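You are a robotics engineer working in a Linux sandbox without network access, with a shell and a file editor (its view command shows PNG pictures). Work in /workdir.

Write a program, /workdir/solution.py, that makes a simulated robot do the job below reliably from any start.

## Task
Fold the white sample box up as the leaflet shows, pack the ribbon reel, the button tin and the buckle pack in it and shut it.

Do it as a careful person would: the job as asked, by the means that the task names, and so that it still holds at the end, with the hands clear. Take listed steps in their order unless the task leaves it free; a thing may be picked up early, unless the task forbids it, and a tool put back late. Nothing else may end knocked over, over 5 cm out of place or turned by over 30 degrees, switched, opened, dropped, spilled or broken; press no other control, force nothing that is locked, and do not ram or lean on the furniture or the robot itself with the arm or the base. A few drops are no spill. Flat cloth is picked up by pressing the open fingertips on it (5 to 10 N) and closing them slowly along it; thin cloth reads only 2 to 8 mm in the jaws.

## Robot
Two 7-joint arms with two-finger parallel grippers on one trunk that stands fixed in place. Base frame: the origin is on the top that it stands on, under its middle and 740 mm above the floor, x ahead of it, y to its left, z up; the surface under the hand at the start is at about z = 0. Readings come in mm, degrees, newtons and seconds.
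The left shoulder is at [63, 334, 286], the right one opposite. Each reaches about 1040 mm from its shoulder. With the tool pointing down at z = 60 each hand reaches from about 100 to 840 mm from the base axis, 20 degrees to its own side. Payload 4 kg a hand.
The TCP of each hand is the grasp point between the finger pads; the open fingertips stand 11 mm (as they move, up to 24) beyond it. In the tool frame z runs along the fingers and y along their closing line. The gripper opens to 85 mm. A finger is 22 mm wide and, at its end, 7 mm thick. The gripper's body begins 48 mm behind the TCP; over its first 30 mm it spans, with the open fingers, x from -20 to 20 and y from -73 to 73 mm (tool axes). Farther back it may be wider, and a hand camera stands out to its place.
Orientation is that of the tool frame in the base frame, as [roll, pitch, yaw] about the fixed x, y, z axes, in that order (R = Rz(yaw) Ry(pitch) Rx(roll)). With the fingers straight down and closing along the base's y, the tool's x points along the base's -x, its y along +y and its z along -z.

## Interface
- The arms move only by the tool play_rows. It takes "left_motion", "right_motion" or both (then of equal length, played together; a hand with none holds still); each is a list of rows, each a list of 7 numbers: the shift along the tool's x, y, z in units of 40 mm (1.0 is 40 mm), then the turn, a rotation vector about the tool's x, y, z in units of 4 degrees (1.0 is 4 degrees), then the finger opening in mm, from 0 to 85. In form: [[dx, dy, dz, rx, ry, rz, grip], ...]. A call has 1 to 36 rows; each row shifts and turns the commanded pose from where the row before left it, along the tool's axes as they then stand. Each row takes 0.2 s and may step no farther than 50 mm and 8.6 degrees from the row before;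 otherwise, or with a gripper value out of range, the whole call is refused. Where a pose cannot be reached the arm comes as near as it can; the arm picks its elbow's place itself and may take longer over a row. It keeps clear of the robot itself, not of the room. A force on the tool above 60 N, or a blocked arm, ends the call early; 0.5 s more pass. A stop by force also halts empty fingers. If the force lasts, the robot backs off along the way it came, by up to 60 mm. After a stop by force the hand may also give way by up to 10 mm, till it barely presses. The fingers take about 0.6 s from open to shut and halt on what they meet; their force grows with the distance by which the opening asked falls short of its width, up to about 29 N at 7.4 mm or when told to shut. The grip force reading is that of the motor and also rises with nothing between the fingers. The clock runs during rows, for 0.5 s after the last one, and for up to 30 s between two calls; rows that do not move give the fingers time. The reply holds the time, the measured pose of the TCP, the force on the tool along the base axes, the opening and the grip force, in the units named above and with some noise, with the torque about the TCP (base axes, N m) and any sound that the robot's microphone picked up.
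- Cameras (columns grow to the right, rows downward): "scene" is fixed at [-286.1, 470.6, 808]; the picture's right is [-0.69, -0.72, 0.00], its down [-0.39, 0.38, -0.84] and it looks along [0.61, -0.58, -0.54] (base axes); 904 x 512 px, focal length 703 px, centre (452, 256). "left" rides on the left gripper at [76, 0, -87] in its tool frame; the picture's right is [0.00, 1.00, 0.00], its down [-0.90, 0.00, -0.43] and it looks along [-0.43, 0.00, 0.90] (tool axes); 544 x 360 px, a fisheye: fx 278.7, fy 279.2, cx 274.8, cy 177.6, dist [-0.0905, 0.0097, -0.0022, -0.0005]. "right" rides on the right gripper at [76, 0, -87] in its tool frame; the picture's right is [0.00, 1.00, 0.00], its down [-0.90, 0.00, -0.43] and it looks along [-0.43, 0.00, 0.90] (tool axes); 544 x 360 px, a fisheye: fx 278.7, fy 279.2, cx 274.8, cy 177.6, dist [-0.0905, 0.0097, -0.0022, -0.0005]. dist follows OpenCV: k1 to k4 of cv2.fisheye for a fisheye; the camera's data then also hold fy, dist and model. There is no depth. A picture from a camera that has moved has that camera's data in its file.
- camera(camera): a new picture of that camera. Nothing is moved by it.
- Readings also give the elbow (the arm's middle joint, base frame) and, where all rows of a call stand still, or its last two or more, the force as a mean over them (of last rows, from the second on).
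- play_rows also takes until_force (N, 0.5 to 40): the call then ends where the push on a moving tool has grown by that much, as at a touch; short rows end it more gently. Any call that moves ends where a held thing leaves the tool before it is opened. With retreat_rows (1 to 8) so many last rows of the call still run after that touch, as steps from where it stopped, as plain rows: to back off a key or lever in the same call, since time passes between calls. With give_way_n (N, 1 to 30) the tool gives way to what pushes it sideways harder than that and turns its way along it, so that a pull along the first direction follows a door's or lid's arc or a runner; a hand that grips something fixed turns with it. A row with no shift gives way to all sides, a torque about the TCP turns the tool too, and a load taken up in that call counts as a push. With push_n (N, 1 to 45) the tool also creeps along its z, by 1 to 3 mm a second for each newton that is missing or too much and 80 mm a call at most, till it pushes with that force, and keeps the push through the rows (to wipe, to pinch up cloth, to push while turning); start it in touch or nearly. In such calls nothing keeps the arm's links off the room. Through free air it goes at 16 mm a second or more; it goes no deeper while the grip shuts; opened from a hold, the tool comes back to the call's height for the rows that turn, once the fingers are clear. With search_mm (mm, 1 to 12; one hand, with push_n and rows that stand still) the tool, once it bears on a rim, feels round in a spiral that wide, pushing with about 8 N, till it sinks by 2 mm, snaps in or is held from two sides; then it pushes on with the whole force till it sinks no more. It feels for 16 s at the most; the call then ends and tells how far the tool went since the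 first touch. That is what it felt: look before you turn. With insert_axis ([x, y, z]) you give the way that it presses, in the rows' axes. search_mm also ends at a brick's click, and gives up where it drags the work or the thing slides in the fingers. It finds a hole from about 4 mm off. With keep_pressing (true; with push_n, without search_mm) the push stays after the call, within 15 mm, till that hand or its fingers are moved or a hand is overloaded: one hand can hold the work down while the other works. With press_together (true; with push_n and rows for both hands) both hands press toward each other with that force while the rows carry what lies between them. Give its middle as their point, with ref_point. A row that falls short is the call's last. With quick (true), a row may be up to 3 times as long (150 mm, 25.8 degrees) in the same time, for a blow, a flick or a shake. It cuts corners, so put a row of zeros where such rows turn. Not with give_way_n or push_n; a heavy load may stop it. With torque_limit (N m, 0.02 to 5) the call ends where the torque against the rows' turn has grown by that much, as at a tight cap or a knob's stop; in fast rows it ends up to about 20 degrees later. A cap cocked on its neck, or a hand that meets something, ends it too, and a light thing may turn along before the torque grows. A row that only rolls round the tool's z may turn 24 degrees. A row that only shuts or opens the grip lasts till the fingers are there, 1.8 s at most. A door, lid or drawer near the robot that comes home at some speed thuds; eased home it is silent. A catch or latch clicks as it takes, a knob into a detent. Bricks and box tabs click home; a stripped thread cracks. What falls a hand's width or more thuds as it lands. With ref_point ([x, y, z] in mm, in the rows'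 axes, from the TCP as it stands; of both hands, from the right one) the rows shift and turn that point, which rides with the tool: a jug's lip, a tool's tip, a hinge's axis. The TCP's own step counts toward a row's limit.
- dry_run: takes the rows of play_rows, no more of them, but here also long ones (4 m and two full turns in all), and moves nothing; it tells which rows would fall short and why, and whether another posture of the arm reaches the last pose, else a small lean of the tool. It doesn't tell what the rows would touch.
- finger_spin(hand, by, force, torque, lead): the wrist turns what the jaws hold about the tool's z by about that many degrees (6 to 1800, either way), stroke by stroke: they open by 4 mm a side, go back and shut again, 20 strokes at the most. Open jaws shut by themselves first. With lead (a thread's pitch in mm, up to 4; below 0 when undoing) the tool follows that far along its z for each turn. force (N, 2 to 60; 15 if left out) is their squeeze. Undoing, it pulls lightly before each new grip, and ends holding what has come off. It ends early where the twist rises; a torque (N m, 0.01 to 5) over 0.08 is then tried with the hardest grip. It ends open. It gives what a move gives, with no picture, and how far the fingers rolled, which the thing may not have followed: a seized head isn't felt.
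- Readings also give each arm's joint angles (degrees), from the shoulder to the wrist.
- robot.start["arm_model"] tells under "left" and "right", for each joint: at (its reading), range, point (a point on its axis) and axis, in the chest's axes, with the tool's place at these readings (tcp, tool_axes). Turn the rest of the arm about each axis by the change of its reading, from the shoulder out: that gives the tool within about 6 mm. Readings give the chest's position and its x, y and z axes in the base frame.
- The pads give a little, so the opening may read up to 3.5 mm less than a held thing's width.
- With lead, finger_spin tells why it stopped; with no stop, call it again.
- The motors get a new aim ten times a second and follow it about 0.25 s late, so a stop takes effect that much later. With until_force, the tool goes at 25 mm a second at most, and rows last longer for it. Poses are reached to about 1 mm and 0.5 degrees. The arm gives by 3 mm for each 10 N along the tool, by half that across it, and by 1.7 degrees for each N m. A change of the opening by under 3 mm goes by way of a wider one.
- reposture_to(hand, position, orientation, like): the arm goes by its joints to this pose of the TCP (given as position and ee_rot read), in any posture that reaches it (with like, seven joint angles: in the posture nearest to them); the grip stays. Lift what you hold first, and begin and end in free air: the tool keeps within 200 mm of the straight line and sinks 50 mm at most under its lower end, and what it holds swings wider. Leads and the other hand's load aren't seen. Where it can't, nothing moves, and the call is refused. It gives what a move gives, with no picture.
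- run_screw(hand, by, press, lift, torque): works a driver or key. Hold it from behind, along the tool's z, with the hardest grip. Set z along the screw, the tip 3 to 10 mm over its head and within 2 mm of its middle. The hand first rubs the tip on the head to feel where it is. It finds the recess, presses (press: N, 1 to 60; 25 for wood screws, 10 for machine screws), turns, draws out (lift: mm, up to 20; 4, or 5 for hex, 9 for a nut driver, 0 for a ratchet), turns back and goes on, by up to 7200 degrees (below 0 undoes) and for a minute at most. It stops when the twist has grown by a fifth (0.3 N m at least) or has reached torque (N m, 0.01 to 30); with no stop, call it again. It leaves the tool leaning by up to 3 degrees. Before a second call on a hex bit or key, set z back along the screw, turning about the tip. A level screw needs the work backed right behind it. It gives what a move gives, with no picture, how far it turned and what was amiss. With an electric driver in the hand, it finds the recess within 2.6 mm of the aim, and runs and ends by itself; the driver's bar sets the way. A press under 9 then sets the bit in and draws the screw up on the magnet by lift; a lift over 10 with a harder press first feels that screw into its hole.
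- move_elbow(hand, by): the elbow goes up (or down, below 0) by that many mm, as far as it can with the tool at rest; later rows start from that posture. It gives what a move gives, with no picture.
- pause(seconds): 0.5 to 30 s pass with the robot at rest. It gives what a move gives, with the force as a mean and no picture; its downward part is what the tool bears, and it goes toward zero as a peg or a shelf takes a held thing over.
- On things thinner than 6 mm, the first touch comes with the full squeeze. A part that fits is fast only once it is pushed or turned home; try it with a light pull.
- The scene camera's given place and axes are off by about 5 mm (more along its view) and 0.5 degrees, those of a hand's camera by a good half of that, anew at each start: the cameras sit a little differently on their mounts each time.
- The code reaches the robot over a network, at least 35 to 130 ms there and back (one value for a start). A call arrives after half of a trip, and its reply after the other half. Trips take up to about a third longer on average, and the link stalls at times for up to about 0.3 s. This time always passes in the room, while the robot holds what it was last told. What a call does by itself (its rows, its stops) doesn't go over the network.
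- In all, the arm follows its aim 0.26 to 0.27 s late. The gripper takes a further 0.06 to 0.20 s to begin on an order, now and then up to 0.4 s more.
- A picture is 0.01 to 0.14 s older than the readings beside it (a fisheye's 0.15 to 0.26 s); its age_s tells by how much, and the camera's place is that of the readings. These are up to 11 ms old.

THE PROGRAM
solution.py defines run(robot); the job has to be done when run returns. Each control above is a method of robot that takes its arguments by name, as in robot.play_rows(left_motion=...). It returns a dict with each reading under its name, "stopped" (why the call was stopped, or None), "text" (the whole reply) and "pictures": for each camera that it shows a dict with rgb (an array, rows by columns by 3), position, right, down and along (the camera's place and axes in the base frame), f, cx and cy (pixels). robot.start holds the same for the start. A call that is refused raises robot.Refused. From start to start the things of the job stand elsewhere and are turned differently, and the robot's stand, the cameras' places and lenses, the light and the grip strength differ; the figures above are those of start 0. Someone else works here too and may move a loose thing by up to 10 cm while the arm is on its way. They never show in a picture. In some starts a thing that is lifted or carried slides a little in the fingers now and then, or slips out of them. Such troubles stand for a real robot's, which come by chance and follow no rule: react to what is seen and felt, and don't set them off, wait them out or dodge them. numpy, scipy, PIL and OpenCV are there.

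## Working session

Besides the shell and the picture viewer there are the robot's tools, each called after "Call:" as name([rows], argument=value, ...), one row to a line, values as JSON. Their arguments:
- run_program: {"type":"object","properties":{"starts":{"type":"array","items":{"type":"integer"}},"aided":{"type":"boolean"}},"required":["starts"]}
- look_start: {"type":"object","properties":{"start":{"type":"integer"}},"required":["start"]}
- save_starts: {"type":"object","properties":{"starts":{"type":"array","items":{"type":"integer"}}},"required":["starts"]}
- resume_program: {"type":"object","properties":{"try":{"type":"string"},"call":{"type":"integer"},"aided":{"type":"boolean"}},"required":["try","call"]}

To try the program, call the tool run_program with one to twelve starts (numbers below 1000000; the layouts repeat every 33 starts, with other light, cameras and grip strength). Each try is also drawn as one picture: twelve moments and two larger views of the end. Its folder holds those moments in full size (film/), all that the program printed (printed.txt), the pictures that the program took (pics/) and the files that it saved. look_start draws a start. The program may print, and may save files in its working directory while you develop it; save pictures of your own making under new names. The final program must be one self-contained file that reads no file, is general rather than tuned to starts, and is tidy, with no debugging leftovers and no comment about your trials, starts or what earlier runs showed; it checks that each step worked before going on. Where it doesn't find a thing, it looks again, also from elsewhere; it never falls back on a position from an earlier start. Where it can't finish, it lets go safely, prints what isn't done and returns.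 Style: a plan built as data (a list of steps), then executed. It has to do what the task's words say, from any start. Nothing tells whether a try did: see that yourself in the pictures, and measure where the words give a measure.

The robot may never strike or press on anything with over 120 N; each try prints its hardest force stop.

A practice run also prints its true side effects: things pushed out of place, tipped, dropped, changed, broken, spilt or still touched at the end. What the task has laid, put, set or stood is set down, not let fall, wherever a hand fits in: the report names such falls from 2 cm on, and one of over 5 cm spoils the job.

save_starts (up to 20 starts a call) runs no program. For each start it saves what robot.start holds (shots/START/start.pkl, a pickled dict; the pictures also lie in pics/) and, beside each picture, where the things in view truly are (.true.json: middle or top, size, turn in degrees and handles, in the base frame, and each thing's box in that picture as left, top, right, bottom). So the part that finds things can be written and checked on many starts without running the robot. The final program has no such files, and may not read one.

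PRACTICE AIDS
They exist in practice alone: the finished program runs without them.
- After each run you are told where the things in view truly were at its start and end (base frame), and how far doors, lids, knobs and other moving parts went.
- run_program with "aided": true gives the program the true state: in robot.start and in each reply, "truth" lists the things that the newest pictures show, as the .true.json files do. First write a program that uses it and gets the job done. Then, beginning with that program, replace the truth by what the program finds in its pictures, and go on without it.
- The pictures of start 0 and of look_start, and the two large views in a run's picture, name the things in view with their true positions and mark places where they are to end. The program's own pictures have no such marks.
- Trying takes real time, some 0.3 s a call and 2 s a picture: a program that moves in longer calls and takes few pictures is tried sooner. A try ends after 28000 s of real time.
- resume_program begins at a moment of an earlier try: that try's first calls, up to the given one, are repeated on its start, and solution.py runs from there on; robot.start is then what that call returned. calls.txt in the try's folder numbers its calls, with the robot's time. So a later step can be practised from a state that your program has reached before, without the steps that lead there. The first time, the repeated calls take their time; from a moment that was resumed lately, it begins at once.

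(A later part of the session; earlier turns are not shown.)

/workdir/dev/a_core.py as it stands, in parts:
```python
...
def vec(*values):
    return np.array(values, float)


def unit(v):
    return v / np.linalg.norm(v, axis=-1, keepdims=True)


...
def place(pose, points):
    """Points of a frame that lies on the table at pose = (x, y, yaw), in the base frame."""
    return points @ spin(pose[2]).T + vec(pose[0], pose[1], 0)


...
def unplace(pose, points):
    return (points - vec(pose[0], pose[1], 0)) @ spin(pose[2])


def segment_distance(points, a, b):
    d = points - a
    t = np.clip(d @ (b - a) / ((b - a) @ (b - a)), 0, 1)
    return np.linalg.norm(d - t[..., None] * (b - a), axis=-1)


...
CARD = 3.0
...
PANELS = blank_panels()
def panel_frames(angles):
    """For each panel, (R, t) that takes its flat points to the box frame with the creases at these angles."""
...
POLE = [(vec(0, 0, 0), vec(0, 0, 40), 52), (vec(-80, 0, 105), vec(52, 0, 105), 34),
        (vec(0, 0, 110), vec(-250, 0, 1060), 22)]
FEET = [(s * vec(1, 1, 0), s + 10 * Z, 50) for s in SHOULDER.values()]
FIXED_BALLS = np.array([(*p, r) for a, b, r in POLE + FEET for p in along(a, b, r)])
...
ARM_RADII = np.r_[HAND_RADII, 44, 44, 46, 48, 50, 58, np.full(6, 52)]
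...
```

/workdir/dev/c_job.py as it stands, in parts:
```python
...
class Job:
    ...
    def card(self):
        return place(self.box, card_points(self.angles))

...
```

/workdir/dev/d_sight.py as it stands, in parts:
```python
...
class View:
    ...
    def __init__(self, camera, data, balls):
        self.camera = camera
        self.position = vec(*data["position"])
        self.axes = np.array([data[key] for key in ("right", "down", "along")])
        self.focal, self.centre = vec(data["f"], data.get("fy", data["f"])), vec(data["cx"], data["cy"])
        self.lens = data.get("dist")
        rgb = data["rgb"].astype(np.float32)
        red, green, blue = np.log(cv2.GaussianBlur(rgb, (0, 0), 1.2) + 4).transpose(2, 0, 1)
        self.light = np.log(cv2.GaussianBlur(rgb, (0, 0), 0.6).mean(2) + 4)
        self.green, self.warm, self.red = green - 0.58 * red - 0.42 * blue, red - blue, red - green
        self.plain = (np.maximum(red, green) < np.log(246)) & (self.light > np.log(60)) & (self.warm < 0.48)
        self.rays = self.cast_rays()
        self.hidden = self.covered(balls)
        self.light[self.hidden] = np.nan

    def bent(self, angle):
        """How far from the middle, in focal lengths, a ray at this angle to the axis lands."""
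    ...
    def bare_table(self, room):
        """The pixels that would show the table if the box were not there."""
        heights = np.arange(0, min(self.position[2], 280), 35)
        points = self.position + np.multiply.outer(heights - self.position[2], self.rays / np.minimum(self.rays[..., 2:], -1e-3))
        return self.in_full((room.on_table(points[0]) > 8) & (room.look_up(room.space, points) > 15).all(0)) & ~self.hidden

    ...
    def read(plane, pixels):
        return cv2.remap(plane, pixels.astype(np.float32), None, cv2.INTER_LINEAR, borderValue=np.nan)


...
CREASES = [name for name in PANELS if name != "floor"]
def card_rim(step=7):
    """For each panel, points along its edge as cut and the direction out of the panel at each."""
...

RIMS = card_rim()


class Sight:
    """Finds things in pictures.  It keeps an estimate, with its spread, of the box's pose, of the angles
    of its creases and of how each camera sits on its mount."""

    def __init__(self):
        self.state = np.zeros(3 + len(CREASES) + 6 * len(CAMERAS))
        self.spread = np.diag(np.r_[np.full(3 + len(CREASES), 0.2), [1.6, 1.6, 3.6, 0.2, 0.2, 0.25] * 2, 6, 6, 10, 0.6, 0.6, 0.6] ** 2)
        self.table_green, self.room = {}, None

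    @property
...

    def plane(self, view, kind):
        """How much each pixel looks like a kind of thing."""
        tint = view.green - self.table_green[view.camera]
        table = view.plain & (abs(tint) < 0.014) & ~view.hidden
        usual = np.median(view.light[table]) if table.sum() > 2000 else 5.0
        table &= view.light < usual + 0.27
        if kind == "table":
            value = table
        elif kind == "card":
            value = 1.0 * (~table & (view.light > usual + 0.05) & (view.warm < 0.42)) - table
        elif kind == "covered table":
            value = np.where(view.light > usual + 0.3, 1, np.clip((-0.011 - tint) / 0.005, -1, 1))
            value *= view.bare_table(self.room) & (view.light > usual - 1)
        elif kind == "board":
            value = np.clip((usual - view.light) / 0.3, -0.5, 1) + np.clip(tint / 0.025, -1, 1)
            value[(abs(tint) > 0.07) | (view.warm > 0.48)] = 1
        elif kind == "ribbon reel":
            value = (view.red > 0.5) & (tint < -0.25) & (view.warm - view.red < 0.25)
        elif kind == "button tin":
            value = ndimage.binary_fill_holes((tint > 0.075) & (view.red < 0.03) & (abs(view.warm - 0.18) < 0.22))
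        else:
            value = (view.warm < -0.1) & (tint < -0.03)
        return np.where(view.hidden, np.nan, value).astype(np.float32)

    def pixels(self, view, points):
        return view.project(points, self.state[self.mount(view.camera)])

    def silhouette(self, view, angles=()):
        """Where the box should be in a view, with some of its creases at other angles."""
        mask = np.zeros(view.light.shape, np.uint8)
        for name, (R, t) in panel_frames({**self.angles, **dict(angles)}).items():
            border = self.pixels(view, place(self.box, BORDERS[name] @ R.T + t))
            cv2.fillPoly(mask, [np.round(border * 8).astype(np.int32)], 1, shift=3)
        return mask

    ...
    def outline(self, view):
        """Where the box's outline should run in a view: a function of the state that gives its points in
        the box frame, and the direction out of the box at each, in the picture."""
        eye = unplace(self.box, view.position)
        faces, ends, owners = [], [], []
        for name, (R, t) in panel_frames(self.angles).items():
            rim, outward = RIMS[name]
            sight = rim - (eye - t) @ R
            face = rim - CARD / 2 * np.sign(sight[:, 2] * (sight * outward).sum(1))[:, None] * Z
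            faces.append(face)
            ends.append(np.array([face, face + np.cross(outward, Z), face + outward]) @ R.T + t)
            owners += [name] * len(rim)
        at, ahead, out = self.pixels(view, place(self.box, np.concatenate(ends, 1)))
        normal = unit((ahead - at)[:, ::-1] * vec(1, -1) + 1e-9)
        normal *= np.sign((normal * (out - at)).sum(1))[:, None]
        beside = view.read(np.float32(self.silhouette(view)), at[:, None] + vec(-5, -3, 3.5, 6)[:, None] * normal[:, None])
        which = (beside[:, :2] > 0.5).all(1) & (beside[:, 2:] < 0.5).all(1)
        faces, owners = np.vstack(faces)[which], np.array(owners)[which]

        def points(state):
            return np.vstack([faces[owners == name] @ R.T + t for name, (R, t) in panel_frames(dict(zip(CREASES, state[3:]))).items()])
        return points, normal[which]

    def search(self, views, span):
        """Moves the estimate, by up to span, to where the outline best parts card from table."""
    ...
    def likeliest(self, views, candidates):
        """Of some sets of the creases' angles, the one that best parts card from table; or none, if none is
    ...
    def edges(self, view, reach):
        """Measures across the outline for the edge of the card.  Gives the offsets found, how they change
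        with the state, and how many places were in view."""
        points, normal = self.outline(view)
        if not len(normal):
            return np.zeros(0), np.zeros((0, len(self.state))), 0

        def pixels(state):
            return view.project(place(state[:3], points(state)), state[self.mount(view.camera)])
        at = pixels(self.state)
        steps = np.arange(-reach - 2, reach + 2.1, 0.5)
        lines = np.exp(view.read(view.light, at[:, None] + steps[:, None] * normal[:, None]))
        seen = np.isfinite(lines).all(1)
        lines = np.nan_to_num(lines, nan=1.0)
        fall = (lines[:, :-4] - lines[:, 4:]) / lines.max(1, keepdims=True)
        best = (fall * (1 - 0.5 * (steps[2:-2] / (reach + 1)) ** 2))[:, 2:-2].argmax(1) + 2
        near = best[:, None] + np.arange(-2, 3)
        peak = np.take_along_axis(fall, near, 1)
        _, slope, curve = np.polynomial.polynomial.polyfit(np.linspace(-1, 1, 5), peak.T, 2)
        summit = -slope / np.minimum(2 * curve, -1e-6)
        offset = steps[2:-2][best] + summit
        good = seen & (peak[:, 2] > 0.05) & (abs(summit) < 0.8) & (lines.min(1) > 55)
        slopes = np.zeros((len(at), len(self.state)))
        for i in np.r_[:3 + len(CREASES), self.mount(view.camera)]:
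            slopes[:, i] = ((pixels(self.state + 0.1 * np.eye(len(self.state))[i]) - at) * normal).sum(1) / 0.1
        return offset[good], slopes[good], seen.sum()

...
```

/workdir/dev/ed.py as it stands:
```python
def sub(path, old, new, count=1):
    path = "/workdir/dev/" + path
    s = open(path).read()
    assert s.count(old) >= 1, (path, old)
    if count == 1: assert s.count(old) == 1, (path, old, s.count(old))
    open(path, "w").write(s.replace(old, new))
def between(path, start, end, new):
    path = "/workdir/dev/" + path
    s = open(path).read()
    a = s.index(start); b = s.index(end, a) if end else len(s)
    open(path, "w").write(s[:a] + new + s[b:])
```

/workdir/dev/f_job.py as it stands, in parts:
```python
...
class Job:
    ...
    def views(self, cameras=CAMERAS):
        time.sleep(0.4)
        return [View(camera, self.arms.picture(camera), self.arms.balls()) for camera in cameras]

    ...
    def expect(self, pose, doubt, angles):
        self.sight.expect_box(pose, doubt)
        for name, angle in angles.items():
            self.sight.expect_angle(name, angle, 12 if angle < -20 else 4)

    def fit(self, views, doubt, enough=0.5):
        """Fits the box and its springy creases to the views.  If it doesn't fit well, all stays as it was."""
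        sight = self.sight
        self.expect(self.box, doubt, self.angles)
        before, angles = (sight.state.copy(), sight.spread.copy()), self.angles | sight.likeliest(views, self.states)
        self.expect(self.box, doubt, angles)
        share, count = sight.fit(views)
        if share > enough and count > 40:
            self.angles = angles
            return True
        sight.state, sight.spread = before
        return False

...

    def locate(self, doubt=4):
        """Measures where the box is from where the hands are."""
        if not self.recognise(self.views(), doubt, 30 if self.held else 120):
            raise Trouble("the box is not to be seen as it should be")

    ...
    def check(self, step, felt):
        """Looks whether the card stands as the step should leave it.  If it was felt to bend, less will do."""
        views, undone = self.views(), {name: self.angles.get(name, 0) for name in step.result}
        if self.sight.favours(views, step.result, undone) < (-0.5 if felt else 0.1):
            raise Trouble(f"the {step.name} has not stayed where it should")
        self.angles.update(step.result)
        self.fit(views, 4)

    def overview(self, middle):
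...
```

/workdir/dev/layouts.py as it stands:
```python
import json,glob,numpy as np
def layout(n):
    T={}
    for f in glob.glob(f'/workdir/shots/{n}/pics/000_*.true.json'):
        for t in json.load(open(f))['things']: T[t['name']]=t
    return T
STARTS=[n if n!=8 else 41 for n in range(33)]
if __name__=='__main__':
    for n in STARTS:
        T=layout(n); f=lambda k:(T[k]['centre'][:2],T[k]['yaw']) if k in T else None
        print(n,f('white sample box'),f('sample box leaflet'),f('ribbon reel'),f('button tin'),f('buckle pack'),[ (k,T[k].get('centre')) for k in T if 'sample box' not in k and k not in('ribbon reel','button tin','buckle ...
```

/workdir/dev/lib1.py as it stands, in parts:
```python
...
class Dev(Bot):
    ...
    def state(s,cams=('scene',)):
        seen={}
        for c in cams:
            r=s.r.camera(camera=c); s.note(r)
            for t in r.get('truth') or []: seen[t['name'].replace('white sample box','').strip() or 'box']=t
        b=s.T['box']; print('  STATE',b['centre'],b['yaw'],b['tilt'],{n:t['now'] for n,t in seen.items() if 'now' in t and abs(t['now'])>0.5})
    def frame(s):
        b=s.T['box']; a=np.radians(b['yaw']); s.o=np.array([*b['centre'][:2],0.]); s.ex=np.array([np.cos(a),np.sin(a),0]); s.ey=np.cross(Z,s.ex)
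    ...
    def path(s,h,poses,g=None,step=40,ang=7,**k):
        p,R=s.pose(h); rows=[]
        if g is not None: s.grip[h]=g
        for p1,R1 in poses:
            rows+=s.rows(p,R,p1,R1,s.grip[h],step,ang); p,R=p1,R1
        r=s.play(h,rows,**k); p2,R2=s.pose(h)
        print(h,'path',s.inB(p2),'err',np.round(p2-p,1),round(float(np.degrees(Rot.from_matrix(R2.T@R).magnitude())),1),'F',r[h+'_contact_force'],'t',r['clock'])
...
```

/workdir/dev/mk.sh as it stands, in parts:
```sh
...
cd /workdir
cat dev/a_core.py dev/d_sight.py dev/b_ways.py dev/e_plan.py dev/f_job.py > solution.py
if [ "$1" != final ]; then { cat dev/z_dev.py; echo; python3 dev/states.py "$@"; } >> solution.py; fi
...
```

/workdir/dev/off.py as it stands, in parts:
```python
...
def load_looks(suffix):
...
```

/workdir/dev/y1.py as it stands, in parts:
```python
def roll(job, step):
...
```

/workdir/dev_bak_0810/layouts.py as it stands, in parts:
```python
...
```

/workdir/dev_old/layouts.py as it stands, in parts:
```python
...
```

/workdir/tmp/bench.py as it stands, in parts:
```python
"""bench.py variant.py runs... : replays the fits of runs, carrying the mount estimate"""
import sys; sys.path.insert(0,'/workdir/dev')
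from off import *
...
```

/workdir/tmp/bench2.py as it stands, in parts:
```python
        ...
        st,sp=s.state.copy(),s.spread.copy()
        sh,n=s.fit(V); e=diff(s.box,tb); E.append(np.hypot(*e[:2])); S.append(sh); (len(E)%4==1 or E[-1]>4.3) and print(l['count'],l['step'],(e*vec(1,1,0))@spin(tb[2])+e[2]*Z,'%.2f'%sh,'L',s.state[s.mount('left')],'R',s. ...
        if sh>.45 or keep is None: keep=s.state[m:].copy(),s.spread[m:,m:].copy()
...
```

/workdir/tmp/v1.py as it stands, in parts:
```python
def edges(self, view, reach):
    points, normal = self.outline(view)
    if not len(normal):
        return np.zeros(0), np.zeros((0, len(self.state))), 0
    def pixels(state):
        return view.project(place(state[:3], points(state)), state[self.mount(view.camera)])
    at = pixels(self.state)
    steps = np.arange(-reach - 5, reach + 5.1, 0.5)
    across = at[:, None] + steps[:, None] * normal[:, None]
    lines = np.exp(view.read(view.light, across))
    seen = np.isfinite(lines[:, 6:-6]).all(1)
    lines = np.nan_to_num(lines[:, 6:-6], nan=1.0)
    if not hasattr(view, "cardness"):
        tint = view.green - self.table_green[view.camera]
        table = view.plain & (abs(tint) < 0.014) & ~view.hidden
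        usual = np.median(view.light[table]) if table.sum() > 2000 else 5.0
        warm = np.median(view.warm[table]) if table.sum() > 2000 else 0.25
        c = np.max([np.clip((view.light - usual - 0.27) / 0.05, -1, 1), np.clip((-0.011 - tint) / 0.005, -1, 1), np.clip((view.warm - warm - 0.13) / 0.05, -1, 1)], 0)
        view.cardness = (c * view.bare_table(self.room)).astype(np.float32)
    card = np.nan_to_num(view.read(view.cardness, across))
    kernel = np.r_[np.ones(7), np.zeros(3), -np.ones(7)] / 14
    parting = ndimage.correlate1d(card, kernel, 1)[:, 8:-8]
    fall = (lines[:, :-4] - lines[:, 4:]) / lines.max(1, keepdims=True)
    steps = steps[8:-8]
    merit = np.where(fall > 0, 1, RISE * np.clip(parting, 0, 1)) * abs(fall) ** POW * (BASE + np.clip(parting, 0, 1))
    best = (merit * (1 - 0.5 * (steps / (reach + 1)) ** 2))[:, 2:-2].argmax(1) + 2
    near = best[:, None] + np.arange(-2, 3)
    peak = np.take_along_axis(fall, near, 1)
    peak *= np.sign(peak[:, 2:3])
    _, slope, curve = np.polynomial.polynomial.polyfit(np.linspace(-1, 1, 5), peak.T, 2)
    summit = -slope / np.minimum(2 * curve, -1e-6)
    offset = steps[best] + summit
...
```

View /workdir/tmp/col.png

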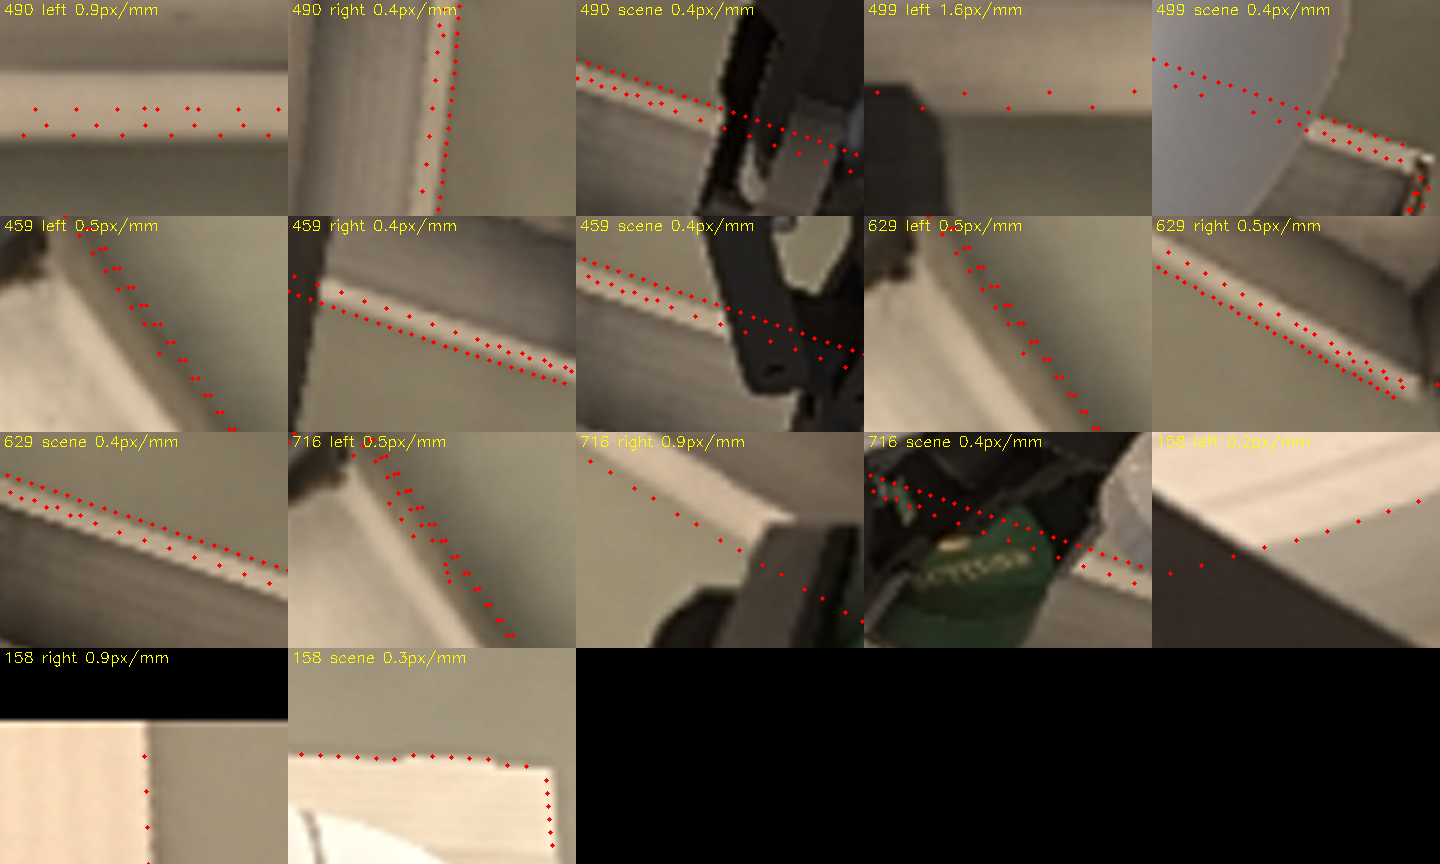

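```bash
cd /workdir; cat > tmp/v2.py <<'E'
def pierced(outline, eye, rays):
    """Which of the rays from an eye pass through a panel; all in the panel's own frame."""
    corners = np.c_[outline, np.zeros(len(outline))]
    normals = np.cross(np.roll(corners, -1, 0) - corners, Z)
    normals = np.vstack([normals * np.sign(normals[0] @ (corners[0] - corners.mean(0))), -Z, Z])
    gaps = ((np.vstack([corners, 0 * Z, CARD * Z]) - eye) * normals).sum(1)
    rates = rays @ normals.T + 1e-9
    return np.where(rates < 0, gaps / rates, 0).max(1) < np.where(rates > 0, gaps / rates, np.inf).min(1)

def outline(self, view):
    eye, frames = unplace(self.box, view.position), panel_frames(self.angles)
    faces, ends, owners = [], [], []
    for name, (R, t) in frames.items():
        rim, outward = RIMS[name]
        sight = rim - (eye - t) @ R
        face = rim - CARD / 2 * np.sign(sight[:, 2] * (sight * outward).sum(1))[:, None] * Z
        past = unit(np.cross(sight, np.cross(outward, Z)))
        past *= np.sign((past * outward).sum(1))[:, None]
        faces.append(face)
        ends.append(np.array([face, face + np.cross(outward, Z), face + NUDGE * past]) @ R.T + t)
        owners += [name] * len(rim)
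    ends = np.concatenate(ends, 1)
    at, ahead, out = self.pixels(view, place(self.box, ends))
    normal = unit((ahead - at)[:, ::-1] * vec(1, -1) + 1e-9)
    normal *= np.sign((normal * (out - at)).sum(1))[:, None]
    beside = view.read(np.float32(self.silhouette(view)), at[:, None] + vec(-5, -3, 3.5, 6)[:, None] * normal[:, None])
    which = (beside[:, :2] > 0.5).all(1) & (beside[:, 2:] < 0.5).all(1)
    for name, (R, t) in frames.items():
        which[which] = ~pierced(PANELS[name][3], (eye - t) @ R, (ends[2, which] - eye) @ R)
    faces, owners = np.vstack(faces)[which], np.array(owners)[which]

    def points(state):
        return np.vstack([faces[owners == name] @ R.T + t for name, (R, t) in panel_frames(dict(zip(CREASES, state[3:]))).items()])
    return points, normal[which]
Sight.outline = outline
NUDGE=0.4
E
cat tmp/v1.py tmp/v2.py > tmp/v3.py; R="063_start35 063_start36 063_start42 063_start43"; (python3 tmp/bench.py tmp/v2.py $R > tmp/b0.txt 2>&1 &) ; python3 tmp/bench.py tmp/v3.py $R; sleep 5; cat tmp/b0.txt
```

```text
063_start35 58 err 50/90/max [1.1 1.8 1.9] share min/10/50 0.59 0.71 0.78 wrong 8 50/max 0.46 0.52 t21
063_start36 46 err 50/90/max [0.9 1.7 4.4] share min/10/50 0.48 0.73 0.83 wrong 6 50/max 0.52 0.61 t18
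063_start42 51 err 50/90/max [1.7 3.5 6.5] share min/10/50 0.50 0.58 0.77 wrong 8 50/max 0.40 0.54 t20
063_start43 92 err 50/90/max [1.7 2.7 4.7] share min/10/50 0.45 0.60 0.72 wrong 11 50/max 0.36 0.51 t37
063_start35 58 err 50/90/max [1.1 2.  2.7] share min/10/50 0.56 0.70 0.80 wrong 8 50/max 0.43 0.53 t19
063_start36 46 err 50/90/max [1.  1.7 3.4] share min/10/50 0.51 0.60 0.81 wrong 8 50/max 0.50 0.63 t15
063_start42 51 err 50/90/max [1.6 3.7 6.2] share min/10/50 0.37 0.62 0.75 wrong 8 50/max 0.36 0.59 t17
063_start43 92 err 50/90/max [2.2 3.9 4.4] share min/10/50 0.38 0.48 0.65 wrong 13 50/max 0.23 0.47 t29
```

```bash
cd /workdir; sed -e "s/E.append(np.hypot(\*e\[:2\])); S.append(sh)/E.append(np.hypot(*e[:2])); S.append(sh); (E[-1]>3.2 or sh<.55) and print(l['count'],l['step'],'prior',diff(st,tb),'err',e,'%.2f'%sh,n,{k:(round(a),round(l['T'][k]['now'])) for k,a in s.angles.items() if k in l['seen'] and abs(a-l['T'][k]['now'])>4},b['tilt'])/" tmp/bench.py > tmp/bench2.py; python3 tmp/bench2.py tmp/v3.py 063_start42 063_start43 063_start36 | sed -E 's/\[ +/[/g; s/ +/ /g' | cut -c1-170; sed -i 's/^rows=\[\]/exec(open("\/workdir\/tmp\/v3.py").read()); rows=[]/' tmp/lk.py; python3 tmp/lk.py 063_start42@158
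```

```text
95 rsf prior [-5.4 2. -1. ] err [-4.7 0.8 -0.4] 0.54 203 {} 0
110 lbet prior [-2.5 3. 0.3] err [-2.5 2.4 0.5] 0.69 182 {} 0
117 lbet prior [-2.3 1.4 0.4] err [-4.2 1.2 0.9] 0.58 139 {'left side': (92, 87)} 0
158 lfet prior [-1.6 8. -0. ] err [-2.8 4.9 -0.2] 0.58 222 {'left front ear': (-39, -43)} 0
165 lfet prior [-3. 7.4 -0.3] err [-2.2 6.1 -0.2] 0.57 186 {} 0
281 flapf prior [0.8 -1.1 -0.3] err [-0.2 -1.4 -0.3] 0.50 107 {} 0
287 rwf prior [0.8 -0.1 -0.3] err [-0.1 -0.2 -0.1] 0.55 157 {} 0
347 lwf prior [-2.7 -1.4 0.3] err [-3.4 -2.2 -0.1] 0.61 184 {} 0
362 lwf prior [-2.9 -2.8 0.1] err [-0.8 -2. 0.3] 0.52 157 {} 0
063_start42 51 err 50/90/max [1.7 3.5 6.5] share min/10/50 0.50 0.58 0.77 wrong 8 50/max 0.40 0.54 t19
180 rfet prior [-0.9 2. -0.1] err [-1.4 2.9 -0.2] 0.80 184 {} 0
620 rrp prior [-2.8 0.6 0.2] err [-3.6 -0.3 0.3] 0.48 277 {} 0
647 rrp prior [-2.8 0.6 0.2] err [-3.5 0.5 0.3] 0.50 280 {} 0
673 rrp prior [-2.8 0.6 0.2] err [-3.9 -0.2 0.3] 0.45 293 {} 0
716 btp prior [-5.4 -0. 0.1] err [-3.8 0.4 0.2] 0.47 250 {'back': (56, 41), 'lid': (-8, 16)} 0
737 btp prior [-5.2 0.1 0.1] err [-2. 0.2 0.1] 0.51 321 {} 0
796 bpp prior [-2.9 -0.5 0.1] err [-3.8 -0. 0.1] 0.60 314 {'flap': (63, 70)} 0
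818 lids prior [4. -1.8 0.2] err [4.4 -1.3 0. ] 0.64 301 {'front': (94, 89), 'back': (35, 41), 'flap': (63, 70)} 0
865 lids prior [4.2 -0.1 0.1] err [4.5 -1.4 0.1] 0.69 303 {'front': (94, 89), 'back': (35, 41), 'flap': (62, 70)} 0
063_start43 92 err 50/90/max [1.7 2.7 4.7] share min/10/50 0.45 0.60 0.72 wrong 11 50/max 0.36 0.51 t34
379 backs prior [-1.3 -1.1 0.5] err [3.3 3. 0.2] 0.83 357 {'back': (25, 21), 'lid': (49, 54), 'left back ear': (84, 88)} 0
413 btp prior [1.5 1.3 0.2] err [1. 1.2 0. ] 0.50 283 {'back': (31, 21), 'lid': (40, 54), 'left back ear': (84, 88)} 0
433 bpp prior [1.4 1.8 0.2] err [1.4 1. 0.1] 0.48 276 {'back': (31, 21), 'lid': (40, 54), 'left back ear': (84, 88)} 0
445 lids prior [1.5 1.5 0.1] err [2.7 2.8 0.2] 0.74 384 {'back': (25, 21), 'left back ear': (84, 88)} 0
063_start36 46 err 50/90/max [0.9 1.7 4.4] share min/10/50 0.48 0.73 0.83 wrong 6 50/max 0.52 0.61 t17
063_start42@158 (np.float64(0.5727272727272728), np.int64(220))
   left in view 71 edges 49 agree 33
   right in view 69 edges 46 agree 40
   scene in view 81 edges 70 agree 52
```

View /workdir/tmp/col.png

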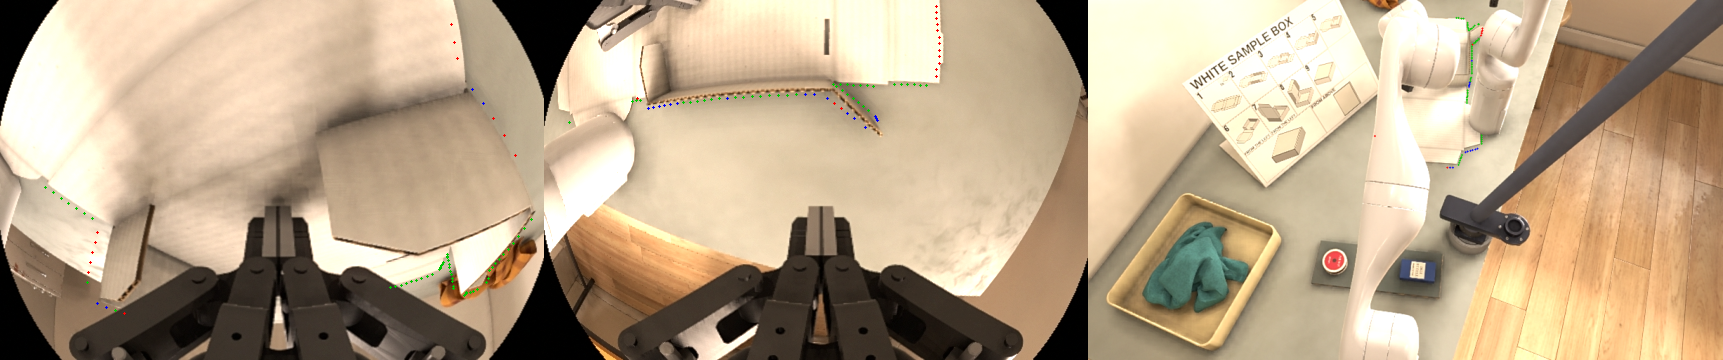

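```bash
cd /workdir/dev; cat > /tmp/p2.py <<'E'
import sys; sys.path.insert(0,'/workdir/dev')
from ed import *
f='d_sight.py'
sub(f,'''        self.light[self.hidden] = np.nan
''','''        self.light[self.hidden] = np.nan
        self.planes = {}
''')
sub(f,'''RIMS = card_rim()
''','''RIMS = card_rim()


def pierced(outline, eye, rays):
    """Which of the rays from an eye pass through a panel; all in the panel's own frame."""
    corners = np.c_[outline, np.zeros(len(outline))]
    normals = np.cross(np.roll(corners, -1, 0) - corners, Z)
    normals = np.vstack([normals * np.sign(normals[0] @ (corners[0] - corners.mean(0))), -Z, Z])
    gaps = ((np.vstack([corners, 0 * Z, CARD * Z]) - eye) * normals).sum(1)
    rates = rays @ normals.T + 1e-9
    return np.where(rates < 0, gaps / rates, 0).max(1) < np.where(rates > 0, gaps / rates, np.inf).min(1)
''')
between(f,'    def plane(self','        if kind == "table":','''    def plane(self, view, kind):
        """How much each pixel looks like a kind of thing."""
        if kind not in view.planes:
            view.planes[kind] = np.where(view.hidden, np.nan, self.likeness(view, kind)).astype(np.float32)
        return view.planes[kind].copy()

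    def likeness(self, view, kind):
        tint = view.green - self.table_green[view.camera]
        table = view.plain & (abs(tint) < 0.014) & ~view.hidden
        usual, warmth = (np.median(view.light[table]), np.median(view.warm[table])) if table.sum() > 2000 else (5.0, 0.25)
        table &= view.light < usual + 0.27
''')
between(f,'        if kind == "table":','    def pixels(self','''        if kind == "table":
            return table
        if kind == "card":
            return 1.0 * (~table & (view.light > usual + 0.05) & (view.warm < 0.42)) - table
        if kind == "covered table":
            signs = [(view.light - usual - 0.28) / 0.04, (-0.011 - tint) / 0.005, (view.warm - warmth - 0.13) / 0.05]
            return np.clip(np.max(signs, 0), -1, 1) * (view.light > usual - 1) * (view.bare_table(self.room) if self.room else 1)
        if kind == "board":
            value = np.clip((usual - view.light) / 0.3, -0.5, 1) + np.clip(tint / 0.025, -1, 1)
            return np.where((abs(tint) > 0.07) | (view.warm > 0.48), 1, value)
        if kind == "ribbon reel":
            return (view.red > 0.5) & (tint < -0.25) & (view.warm - view.red < 0.25)
        if kind == "button tin":
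            return ndimage.binary_fill_holes((tint > 0.075) & (view.red < 0.03) & (abs(view.warm - 0.18) < 0.22))
        return (view.warm < -0.1) & (tint < -0.03)

''')
between(f,'        eye = unplace(self.box, view.position)','        faces, owners = np.vstack','''        eye, frames = unplace(self.box, view.position), panel_frames(self.angles)
        faces, ends, owners = [], [], []
        for name, (R, t) in frames.items():
            rim, outward = RIMS[name]
            sight = rim - (eye - t) @ R
            face = rim - CARD / 2 * np.sign(sight[:, 2] * (sight * outward).sum(1))[:, None] * Z
            past = unit(np.cross(sight, np.cross(outward, Z)))
            past *= np.sign((past * outward).sum(1))[:, None]
            faces.append(face)
            ends.append(np.array([face, face + np.cross(outward, Z), face + 0.4 * past]) @ R.T + t)
            owners += [name] * len(rim)
        ends = np.concatenate(ends, 1)
        at, ahead, out = self.pixels(view, place(self.box, ends))
        normal = unit((ahead - at)[:, ::-1] * vec(1, -1) + 1e-9)
        normal *= np.sign((normal * (out - at)).sum(1))[:, None]
        beside = view.read(np.float32(self.silhouette(view)), at[:, None] + vec(-5, -3, 3.5, 6)[:, None] * normal[:, None])
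        which = (beside[:, :2] > 0.5).all(1) & (beside[:, 2:] < 0.5).all(1)
        for name, (R, t) in frames.items():
            which[which] = ~pierced(PANELS[name][3], (eye - t) @ R, (ends[2, which] - eye) @ R)
''')
between(f,'        steps = np.arange(-reach - 2, reach + 2.1, 0.5)','        slopes = np.zeros((len(at)','''        steps = np.arange(-reach - 5, reach + 5.1, 0.5)
        across = at[:, None] + steps[:, None] * normal[:, None]
        lines = np.exp(view.read(view.light, across[:, 6:-6]))
        seen = np.isfinite(lines).all(1)
        lines = np.nan_to_num(lines, nan=1.0)
        covered = np.nan_to_num(view.read(self.plane(view, "covered table"), across))
        parting = np.clip(ndimage.correlate1d(covered, np.repeat([1, 0, -1], (7, 3, 7)) / 14, 1)[:, 8:-8], 0, 1)
        fall, steps = (lines[:, :-4] - lines[:, 4:]) / lines.max(1, keepdims=True), steps[8:-8]
        merit = np.sqrt(abs(fall)) * np.where(fall > 0, 1, parting) * (0.3 + parting)
        best = (merit * (1 - 0.5 * (steps / (reach + 1)) ** 2))[:, 2:-2].argmax(1) + 2
        peak = np.take_along_axis(fall, best[:, None] + np.arange(-2, 3), 1)
        peak *= np.sign(peak[:, 2:3])
        _, slope, curve = np.polynomial.polynomial.polyfit(np.linspace(-1, 1, 5), peak.T, 2)
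        summit = -slope / np.minimum(2 * curve, -1e-6)
        offset = steps[best] + summit
        good = seen & (peak[:, 2] > 0.05) & (abs(summit) < 0.8) & (lines.min(1) > 40)
''')
sub(f,'''        """Measures across the outline for the edge of the card.  Gives''','''        """Measures across the outline for a step in lightness that parts card from table.  Gives''')
sub(f,'''  Gives the offsets found, how they change
        with the state,''','''  Gives the offsets
        found, how they change with the state,''')
f='f_job.py'
between(f,'    def fit(self, views, doubt','    def locate(self','''    def fit(self, views, doubt):
        """Fits the box and its springy creases to the views.  Gives how well it fits, and the creases' angles."""
        sight = self.sight
        self.expect(self.box, doubt, self.angles)
        angles = self.angles | sight.likeliest(views, self.states)
        self.expect(self.box, doubt, angles)
        share, count = sight.fit(views)
        return share * (count > 30), angles

    def recognise(self, views, doubt, span):
        """Fits the box where it should be and, unless that fits very well, within span of there.  A poorer fit
        will do where the box seems not to have moved; with none, all stays as it was."""
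        sight, fits = self.sight, []
        state, spread = sight.state.copy(), sight.spread.copy()
        for reach in (0, 15, span):
            if reach:
                sight.search(views, reach)
            share, angles = self.fit(views, 5 if reach else doubt)
            stayed = np.linalg.norm((self.box - state[:3]) * vec(1, 1, 3)) < 2 * doubt
            fits.append((share + 0.03 * (not reach), share > (0.4 if stayed else 0.52), angles, sight.state, sight.spread))
            sight.state, sight.spread = state.copy(), spread.copy()
            if share > 0.72:
                break
        _, enough, *estimate = max(fits, key=lambda fit: fit[0])
        if enough:
            self.angles, sight.state, sight.spread = estimate
        return enough

''')
sub(f,'''        self.angles.update(step.result)
        self.fit(views, 4)''','''        self.angles.update(step.result)
        self.expect(self.box, 4, self.angles)
        self.recognise(views, 4, 30)''')
sub(f,'''        self.angles.update(step.result)
        self.locate(10)''','''        self.angles.update(step.result)
        self.expect(self.box, 10, self.angles)
        self.locate(10)''')
sub(f,'''        sight, fits = self.sight, []
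''','''        sight, fits = self.sight, []
        self.expect(self.box, doubt, self.angles)
''')
sub(f,'''        self.angles.update(step.result)
        self.expect(self.box, 4, self.angles)
''','''        self.angles.update(step.result)
''')
sub(f,'''        self.expect(self.box, 10, self.angles)
''','')
sub(f,'''        self.expect(self.box, doubt, self.angles)
        angles = self.angles | sight''','''        angles = self.angles | sight''')
E
python3 /tmp/p2.py; cd ..; sed -i 's/^exec(open("\/workdir\/tmp\/v3.py").read()); //' tmp/lk.py; python3 tmp/bench.py - 063_start35 063_start36 063_start42 063_start43
```

```text
063_start35 58 err 50/90/max [1.1 1.8 2. ] share min/10/50 0.60 0.71 0.79 wrong 9 50/max 0.41 0.52 t23
063_start36 46 err 50/90/max [0.9 1.7 4.4] share min/10/50 0.48 0.73 0.83 wrong 6 50/max 0.51 0.60 t18
063_start42 51 err 50/90/max [1.6 3.5 5.5] share min/10/50 0.48 0.59 0.76 wrong 8 50/max 0.40 0.45 t20
063_start43 92 err 50/90/max [1.7 2.7 4.7] share min/10/50 0.45 0.61 0.72 wrong 11 50/max 0.36 0.50 t37
```

```bash
cd /workdir; for n in 289 331 451 565; do grep -B7 -A0 -m4 "no free path" runs/063_start43/log.txt; break; done | sed -E 's/\[ +/[/g; s/ +/ /g; s/ sd\[[^]]*\]//' | cut -c1-130
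```

```text
 [281 t400] go<hover L[-13.3 147.5 126.9] F[0.2 -1.1 0.3] g0 | 
 fit@284 share 0.69 n481 moved[2. 2.9 -0.1] ERR[-2.6 -0.2 -0.2] 
 [285 t402] come_down<hold L[-11.8 147.8 64.7] F[-0.5 0.1 0.2] g0 | 
 [286 t403] reach<come_down L[-6.3 160.9 42.4] F[-0.9 0.1 0.7] g0 | 
 [287 t404] reach<come_down L[-4.4 161.2 42.9] F[-0.3 -0.4 0.5] g0 | 
 [288 t406] touch<come_down L[-4.1 160. 28.7] F[-0.2 0.4 0.8] g0 touch | 
 [289 t407] stay<hold L[-3.8 159.9 27.2] F[0.9 0.5 27.5] g0 H38 | 
!! fold: Trouble there is no free path for the right hand
--
 favours 0.91
 fit@327 share 0.50 n362 moved[0.2 -0.5 0.7] ERR[-2.6 0.2 -0.6] 
== slide right [0. -83.2 52. ] [-195.8 37.6 313.7]->[-195.8 -102.4 403.7] (19) right [-96.5 10.1 49.8] [-195.8 -102.4 403.7]->[-95
 [328 t468] let_go<slide L[-5.4 162.3 52.6] F[0.5 0.5 -0.1] g0 | 
 [329 t468] let_go<slide L[-15.9 146.8 68. ] F[-0.6 0.3 -0.3] g0 | 
 [330 t470] park<make_room L[-107.1 96.7 301.1] F[1.1 -0.3 0. ] g0 | 
 [331 t473] park<go L[-105.7 96.6 389.4] F[0.6 -0.2 -0.1] g0 | 
!! slide: Trouble there is no free path for the right hand
--
 [445 t639] let_set<fold R[-87.6 255. 88.9] F[-1.6 0.4 -0.5] g36 E76/21 H38 | lw=100
 favours 0.69
 fit@448 share 0.43 n360 moved[0.8 0.1 -0. ] ERR[0.7 0.9 0.3] 
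== swing up: lid at call 448, box [-90.1 -139.2 440.4]
 [449 t641] let_go<hold L[61.9 216.6 44.7] F[-0.1 0.3 -0.2] g0 E65/24 | 
 [450 t642] let_go<hold L[76.6 219.2 68.4] F[0.2 0.8 -0.6] g0 E67/24 | 
 [451 t646] park<go R[-59.2 100.1 391.9] F[-0.1 0.3 0. ] g36 E67/2 | 
!! swing_up: Trouble there is no free path for the left hand
--
 likeliest {'back': 32, 'lid': 24} true {'back': 90, 'lid': 16}
 fit@561 share 0.45 n373 moved[0.3 -0.9 0.2] ERR[3.9 -1.8 0.2] lid:23/16 flap:63/70
== pack: ribbon reel at call 561, box [-85.5 -139.9 440. ]
 [562 t812] let_go<pack L[39.2 -92.4 100.5] F[0.4 1.1 0.4] g0 E93/49 | 
 [563 t813] let_go<pack L[38. -112.8 115.4] F[0.5 -0.1 0.1] g0 E91/47 | 
 [564 t820] park<make_room L[257.1 130.8 299.6] F[0.1 0.1 -0.4] g0 | lbe=86 back=41
 [565 t822] park<go L[258.8 130.5 300.7] F[-0.1 -1.1 -0.4] g0 | 
!! pack: Trouble there is no free path for the right hand
```

```bash
cd /workdir; grep -l dry_run dev/*.py dev_old/* 2>/dev/null | head; grep -h -i "dry\|fall short\|falls short" runs/*/printed.txt 2>/dev/null | cut -c1-400 | head -5; grep -h "TEXT" runs/06*/log.txt runs/059*/log.txt | sed -E 's/.*TEXT //; s/row [0-9]+//; s/short by.*//' | sort | uniq -c
```

```text
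left hand would fall short: row 2, 3, 4, 6, 7, 8, 9, 10, 11, 12, 13, 14, 15, 16, 17, 18, 19 (row 2: joint 6 at its end (1 is at the shoulder); short by 24.0 mm and 6.0 degrees; no clear posture reaches the last pose from here)
left hand would fall short: row 1, 2, 3, 4, 5, 6, 7, 8, 9, 10, 11, 12, 13, 14, 15, 16, 17, 18, 19 (row 1: joint 6 at its end (1 is at the shoulder); short by 23.0 mm and 5.0 degrees; no clear posture reaches the last pose from here)
left hand would fall short: row 5, 6, 7, 8, 9, 10, 11, 12, 13, 14, 15, 16, 17, 18, 19 (row 5: joint 3, 4, 5, 6 at its end (1 is at the shoulder); short by 29.0 mm and 7.0 degrees; no clear posture reaches the last pose from here)
left hand would fall short: row 10, 11, 12, 13, 14, 15, 16, 17, 18, 19 (row 10: joint 7 at its end (1 is at the shoulder); short by 15.0 mm and 4.0 degrees; no clear posture reaches the last pose from here)
      5 (: the arm would meet the other arm; 
      5 (: the arm would meet the robot's body; 
      4 he arm can:  (row 1: the arm would meet the other arm; 
      1 he arm can:  (row 2: the arm would meet the other arm; 
```

```bash
cd /workdir; sed -n '756p;764,765p' runs/063_start43/calls.txt | cut -c1-300; sed -n '/== pack: buckle pack at call 744/,/== pack: buckle pack at call 775/p' runs/063_start43/log.txt | sed -E 's/\[ +/[/g; s/ +/ /g; s/ sd\[[^]]*\]//' | cut -c1-120 | head -24; cat > tmp/t1.py <<'E'
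import sys; sys.path.insert(0,'/workdir/dev')
from off import *
d,L,files=load_looks('063_start43')
l=[l for l in L if 756<l['count']<764][0]
B=l['balls'][0]; n=len(FIXED_BALLS); a=B[n:n+len(ARM_RADII)]
for dz in (0,-40,-85):
  for nm,(p,q,r) in zip('foot plate rod lf rf'.split(),POLE+FEET):
    g=segment_distance(a[:,:3]+dz*Z*(np.arange(len(a))<23)[:,None],p,q)-r-a[:,3]; print(dz,nm,g.min().round(),g.argmin(),a[g.argmin()],end='; ')
  print()
print(a[[0,1,14,16,22,28]])
E
python3 tmp/t1.py
```

```text
756 1130.6 s play_rows
764 1138.4 s play_rows
765 1139.2 s play_rows
== pack: buckle pack at call 744, box [-93.1 -138.5 440.2]
 [745 t1114] go<hover L[657.4 -241.3 128.5] F[-0.9 -0.2 -1.2] g85 E157/39 | 
 [746 t1115] raise_elbow<go E151/39 | 
 find buckle pack@747 [254. 465. 24.] score 0.75 true [255.0, 465.0, 18.0] yaw 23.0 tilt 0
 [748 t1116] pick_up<pack L[654.2 -240.2 100.1] F[0.3 -0.6 -0.1] g85 E173/40 | 
 [749 t1117] reach<pick_up L[655.1 -240.3 58. ] F[-0.1 1.2 0.5] g85 E201/40 | 
 [750 t1118] reach<pick_up L[654.4 -240.6 60.1] F[-1. -0.5 -0.2] g85 E208/37 | 
 [751 t1118] reach<pick_up L[654.5 -240.5 58.9] F[0.5 0.3 -0.1] g85 E206/37 | 
 [752 t1120] pick_up<pack L[654.7 -240.4 31.1] F[0.8 0.3 -0.9] g85 E223/37 | 
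 [753 t1122] close<pick_up L[654.7 -240.7 30.7] F[-0.1 -0.2 0.2] g75 E223/37 | 
 [754 t1123] pick_up<pack L[654.4 -241.6 107.9] F[-0.4 0.7 -0.4] g75 E223/37 | 
 [755 t1126] park<make_room R[-112.7 111.1 391. ] F[-0.1 -0. -0.5] g60 E223/5 | 
 [756 t1131] go<hover L[6.1 -35.2 148.8] F[-0.9 -0.1 -1.2] g75 E120/3 TEXT (row 21: the arm would meet the robot's body;
 [757 t1132] raise_elbow<go E69/3 | 
 [758 t1134] reach<go L[1.5 38.7 122.3] F[0.3 -0.7 -0.1] g75 | 
 [759 t1134] reach<go L[-1.1 37.3 126.1] F[-0.2 0.7 -0.9] g75 | 
 likeliest {} true {'back': 41, 'lid': 16}
 fit@762 share 0.39 n587 moved[1.3 -0.1 -0. ] ERR[-2.7 0.3 0.2] 
 search moved [3. 0. 0.]
 likeliest {} true {'back': 41, 'lid': 16}
 fit@762 share 0.38 n591 moved[-1.2 -0.3 -0.1] ERR[-2.2 0.2 0.1] 
 [763 t1138] pack<work_through L[-0.1 39. 95.2] F[-0.8 -0.4 -0.9] g75 | 
 [764 t1138] reach<pack L[0.7 37.6 65.1] F[0.3 -0.6 0.1] g75 TEXT (row 1: the arm would meet the robot's body; short by 
 [765 t1139] reach<pack L[0.5 37.7 65.3] F[0.6 0.2 -0.1] g75 TEXT (row 1: the arm would meet the robot's body; short by 
0 foot 130.0 9 [-102.9  -93.6  187.1   20. ]; 0 plate 73.0 9 [-102.9  -93.6  187.1   20. ]; 0 rod 17.0 25 [-26.5 -31.8 521.3  46. ]; 0 lf -46.0 29 [ 48.3 293.6 336.2  52. ]; 0 rf 104.0 12 [ -35.6 -178.5  252.9   25. ]; 
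-40 foot 104.0 9 [-102.9  -93.6  187.1   20. ]; -40 plate 51.0 9 [-102.9  -93.6  187.1   20. ]; -40 rod 17.0 25 [-26.5 -31.8 521.3  46. ]; -40 lf -46.0 29 [ 48.3 293.6 336.2  52. ]; -40 rf 104.0 12 [ -35.6 -178.5  252.9   25. ]; 
-85 foot 80.0 9 [-102.9  -93.6  187.1   20. ]; -85 plate 42.0 9 [-102.9  -93.6  187.1   20. ]; -85 rod 17.0 25 [-26.5 -31.8 521.3  46. ]; -85 lf -46.0 29 [ 48.3 293.6 336.2  52. ]; -85 rf 104.0 12 [ -35.6 -178.5  252.9   25. ]; 
[[-134.8 -135.5  112.8   11. ]
 [-133.8 -129.5  112.8   11. ]
 [ -95.6 -139.7  232.5   41. ]
 [ -24.4 -151.7  196.1   23. ]
 [ -35.  -151.   420.1   50. ]
 [ -18.1   87.4  622.5   58. ]]
```

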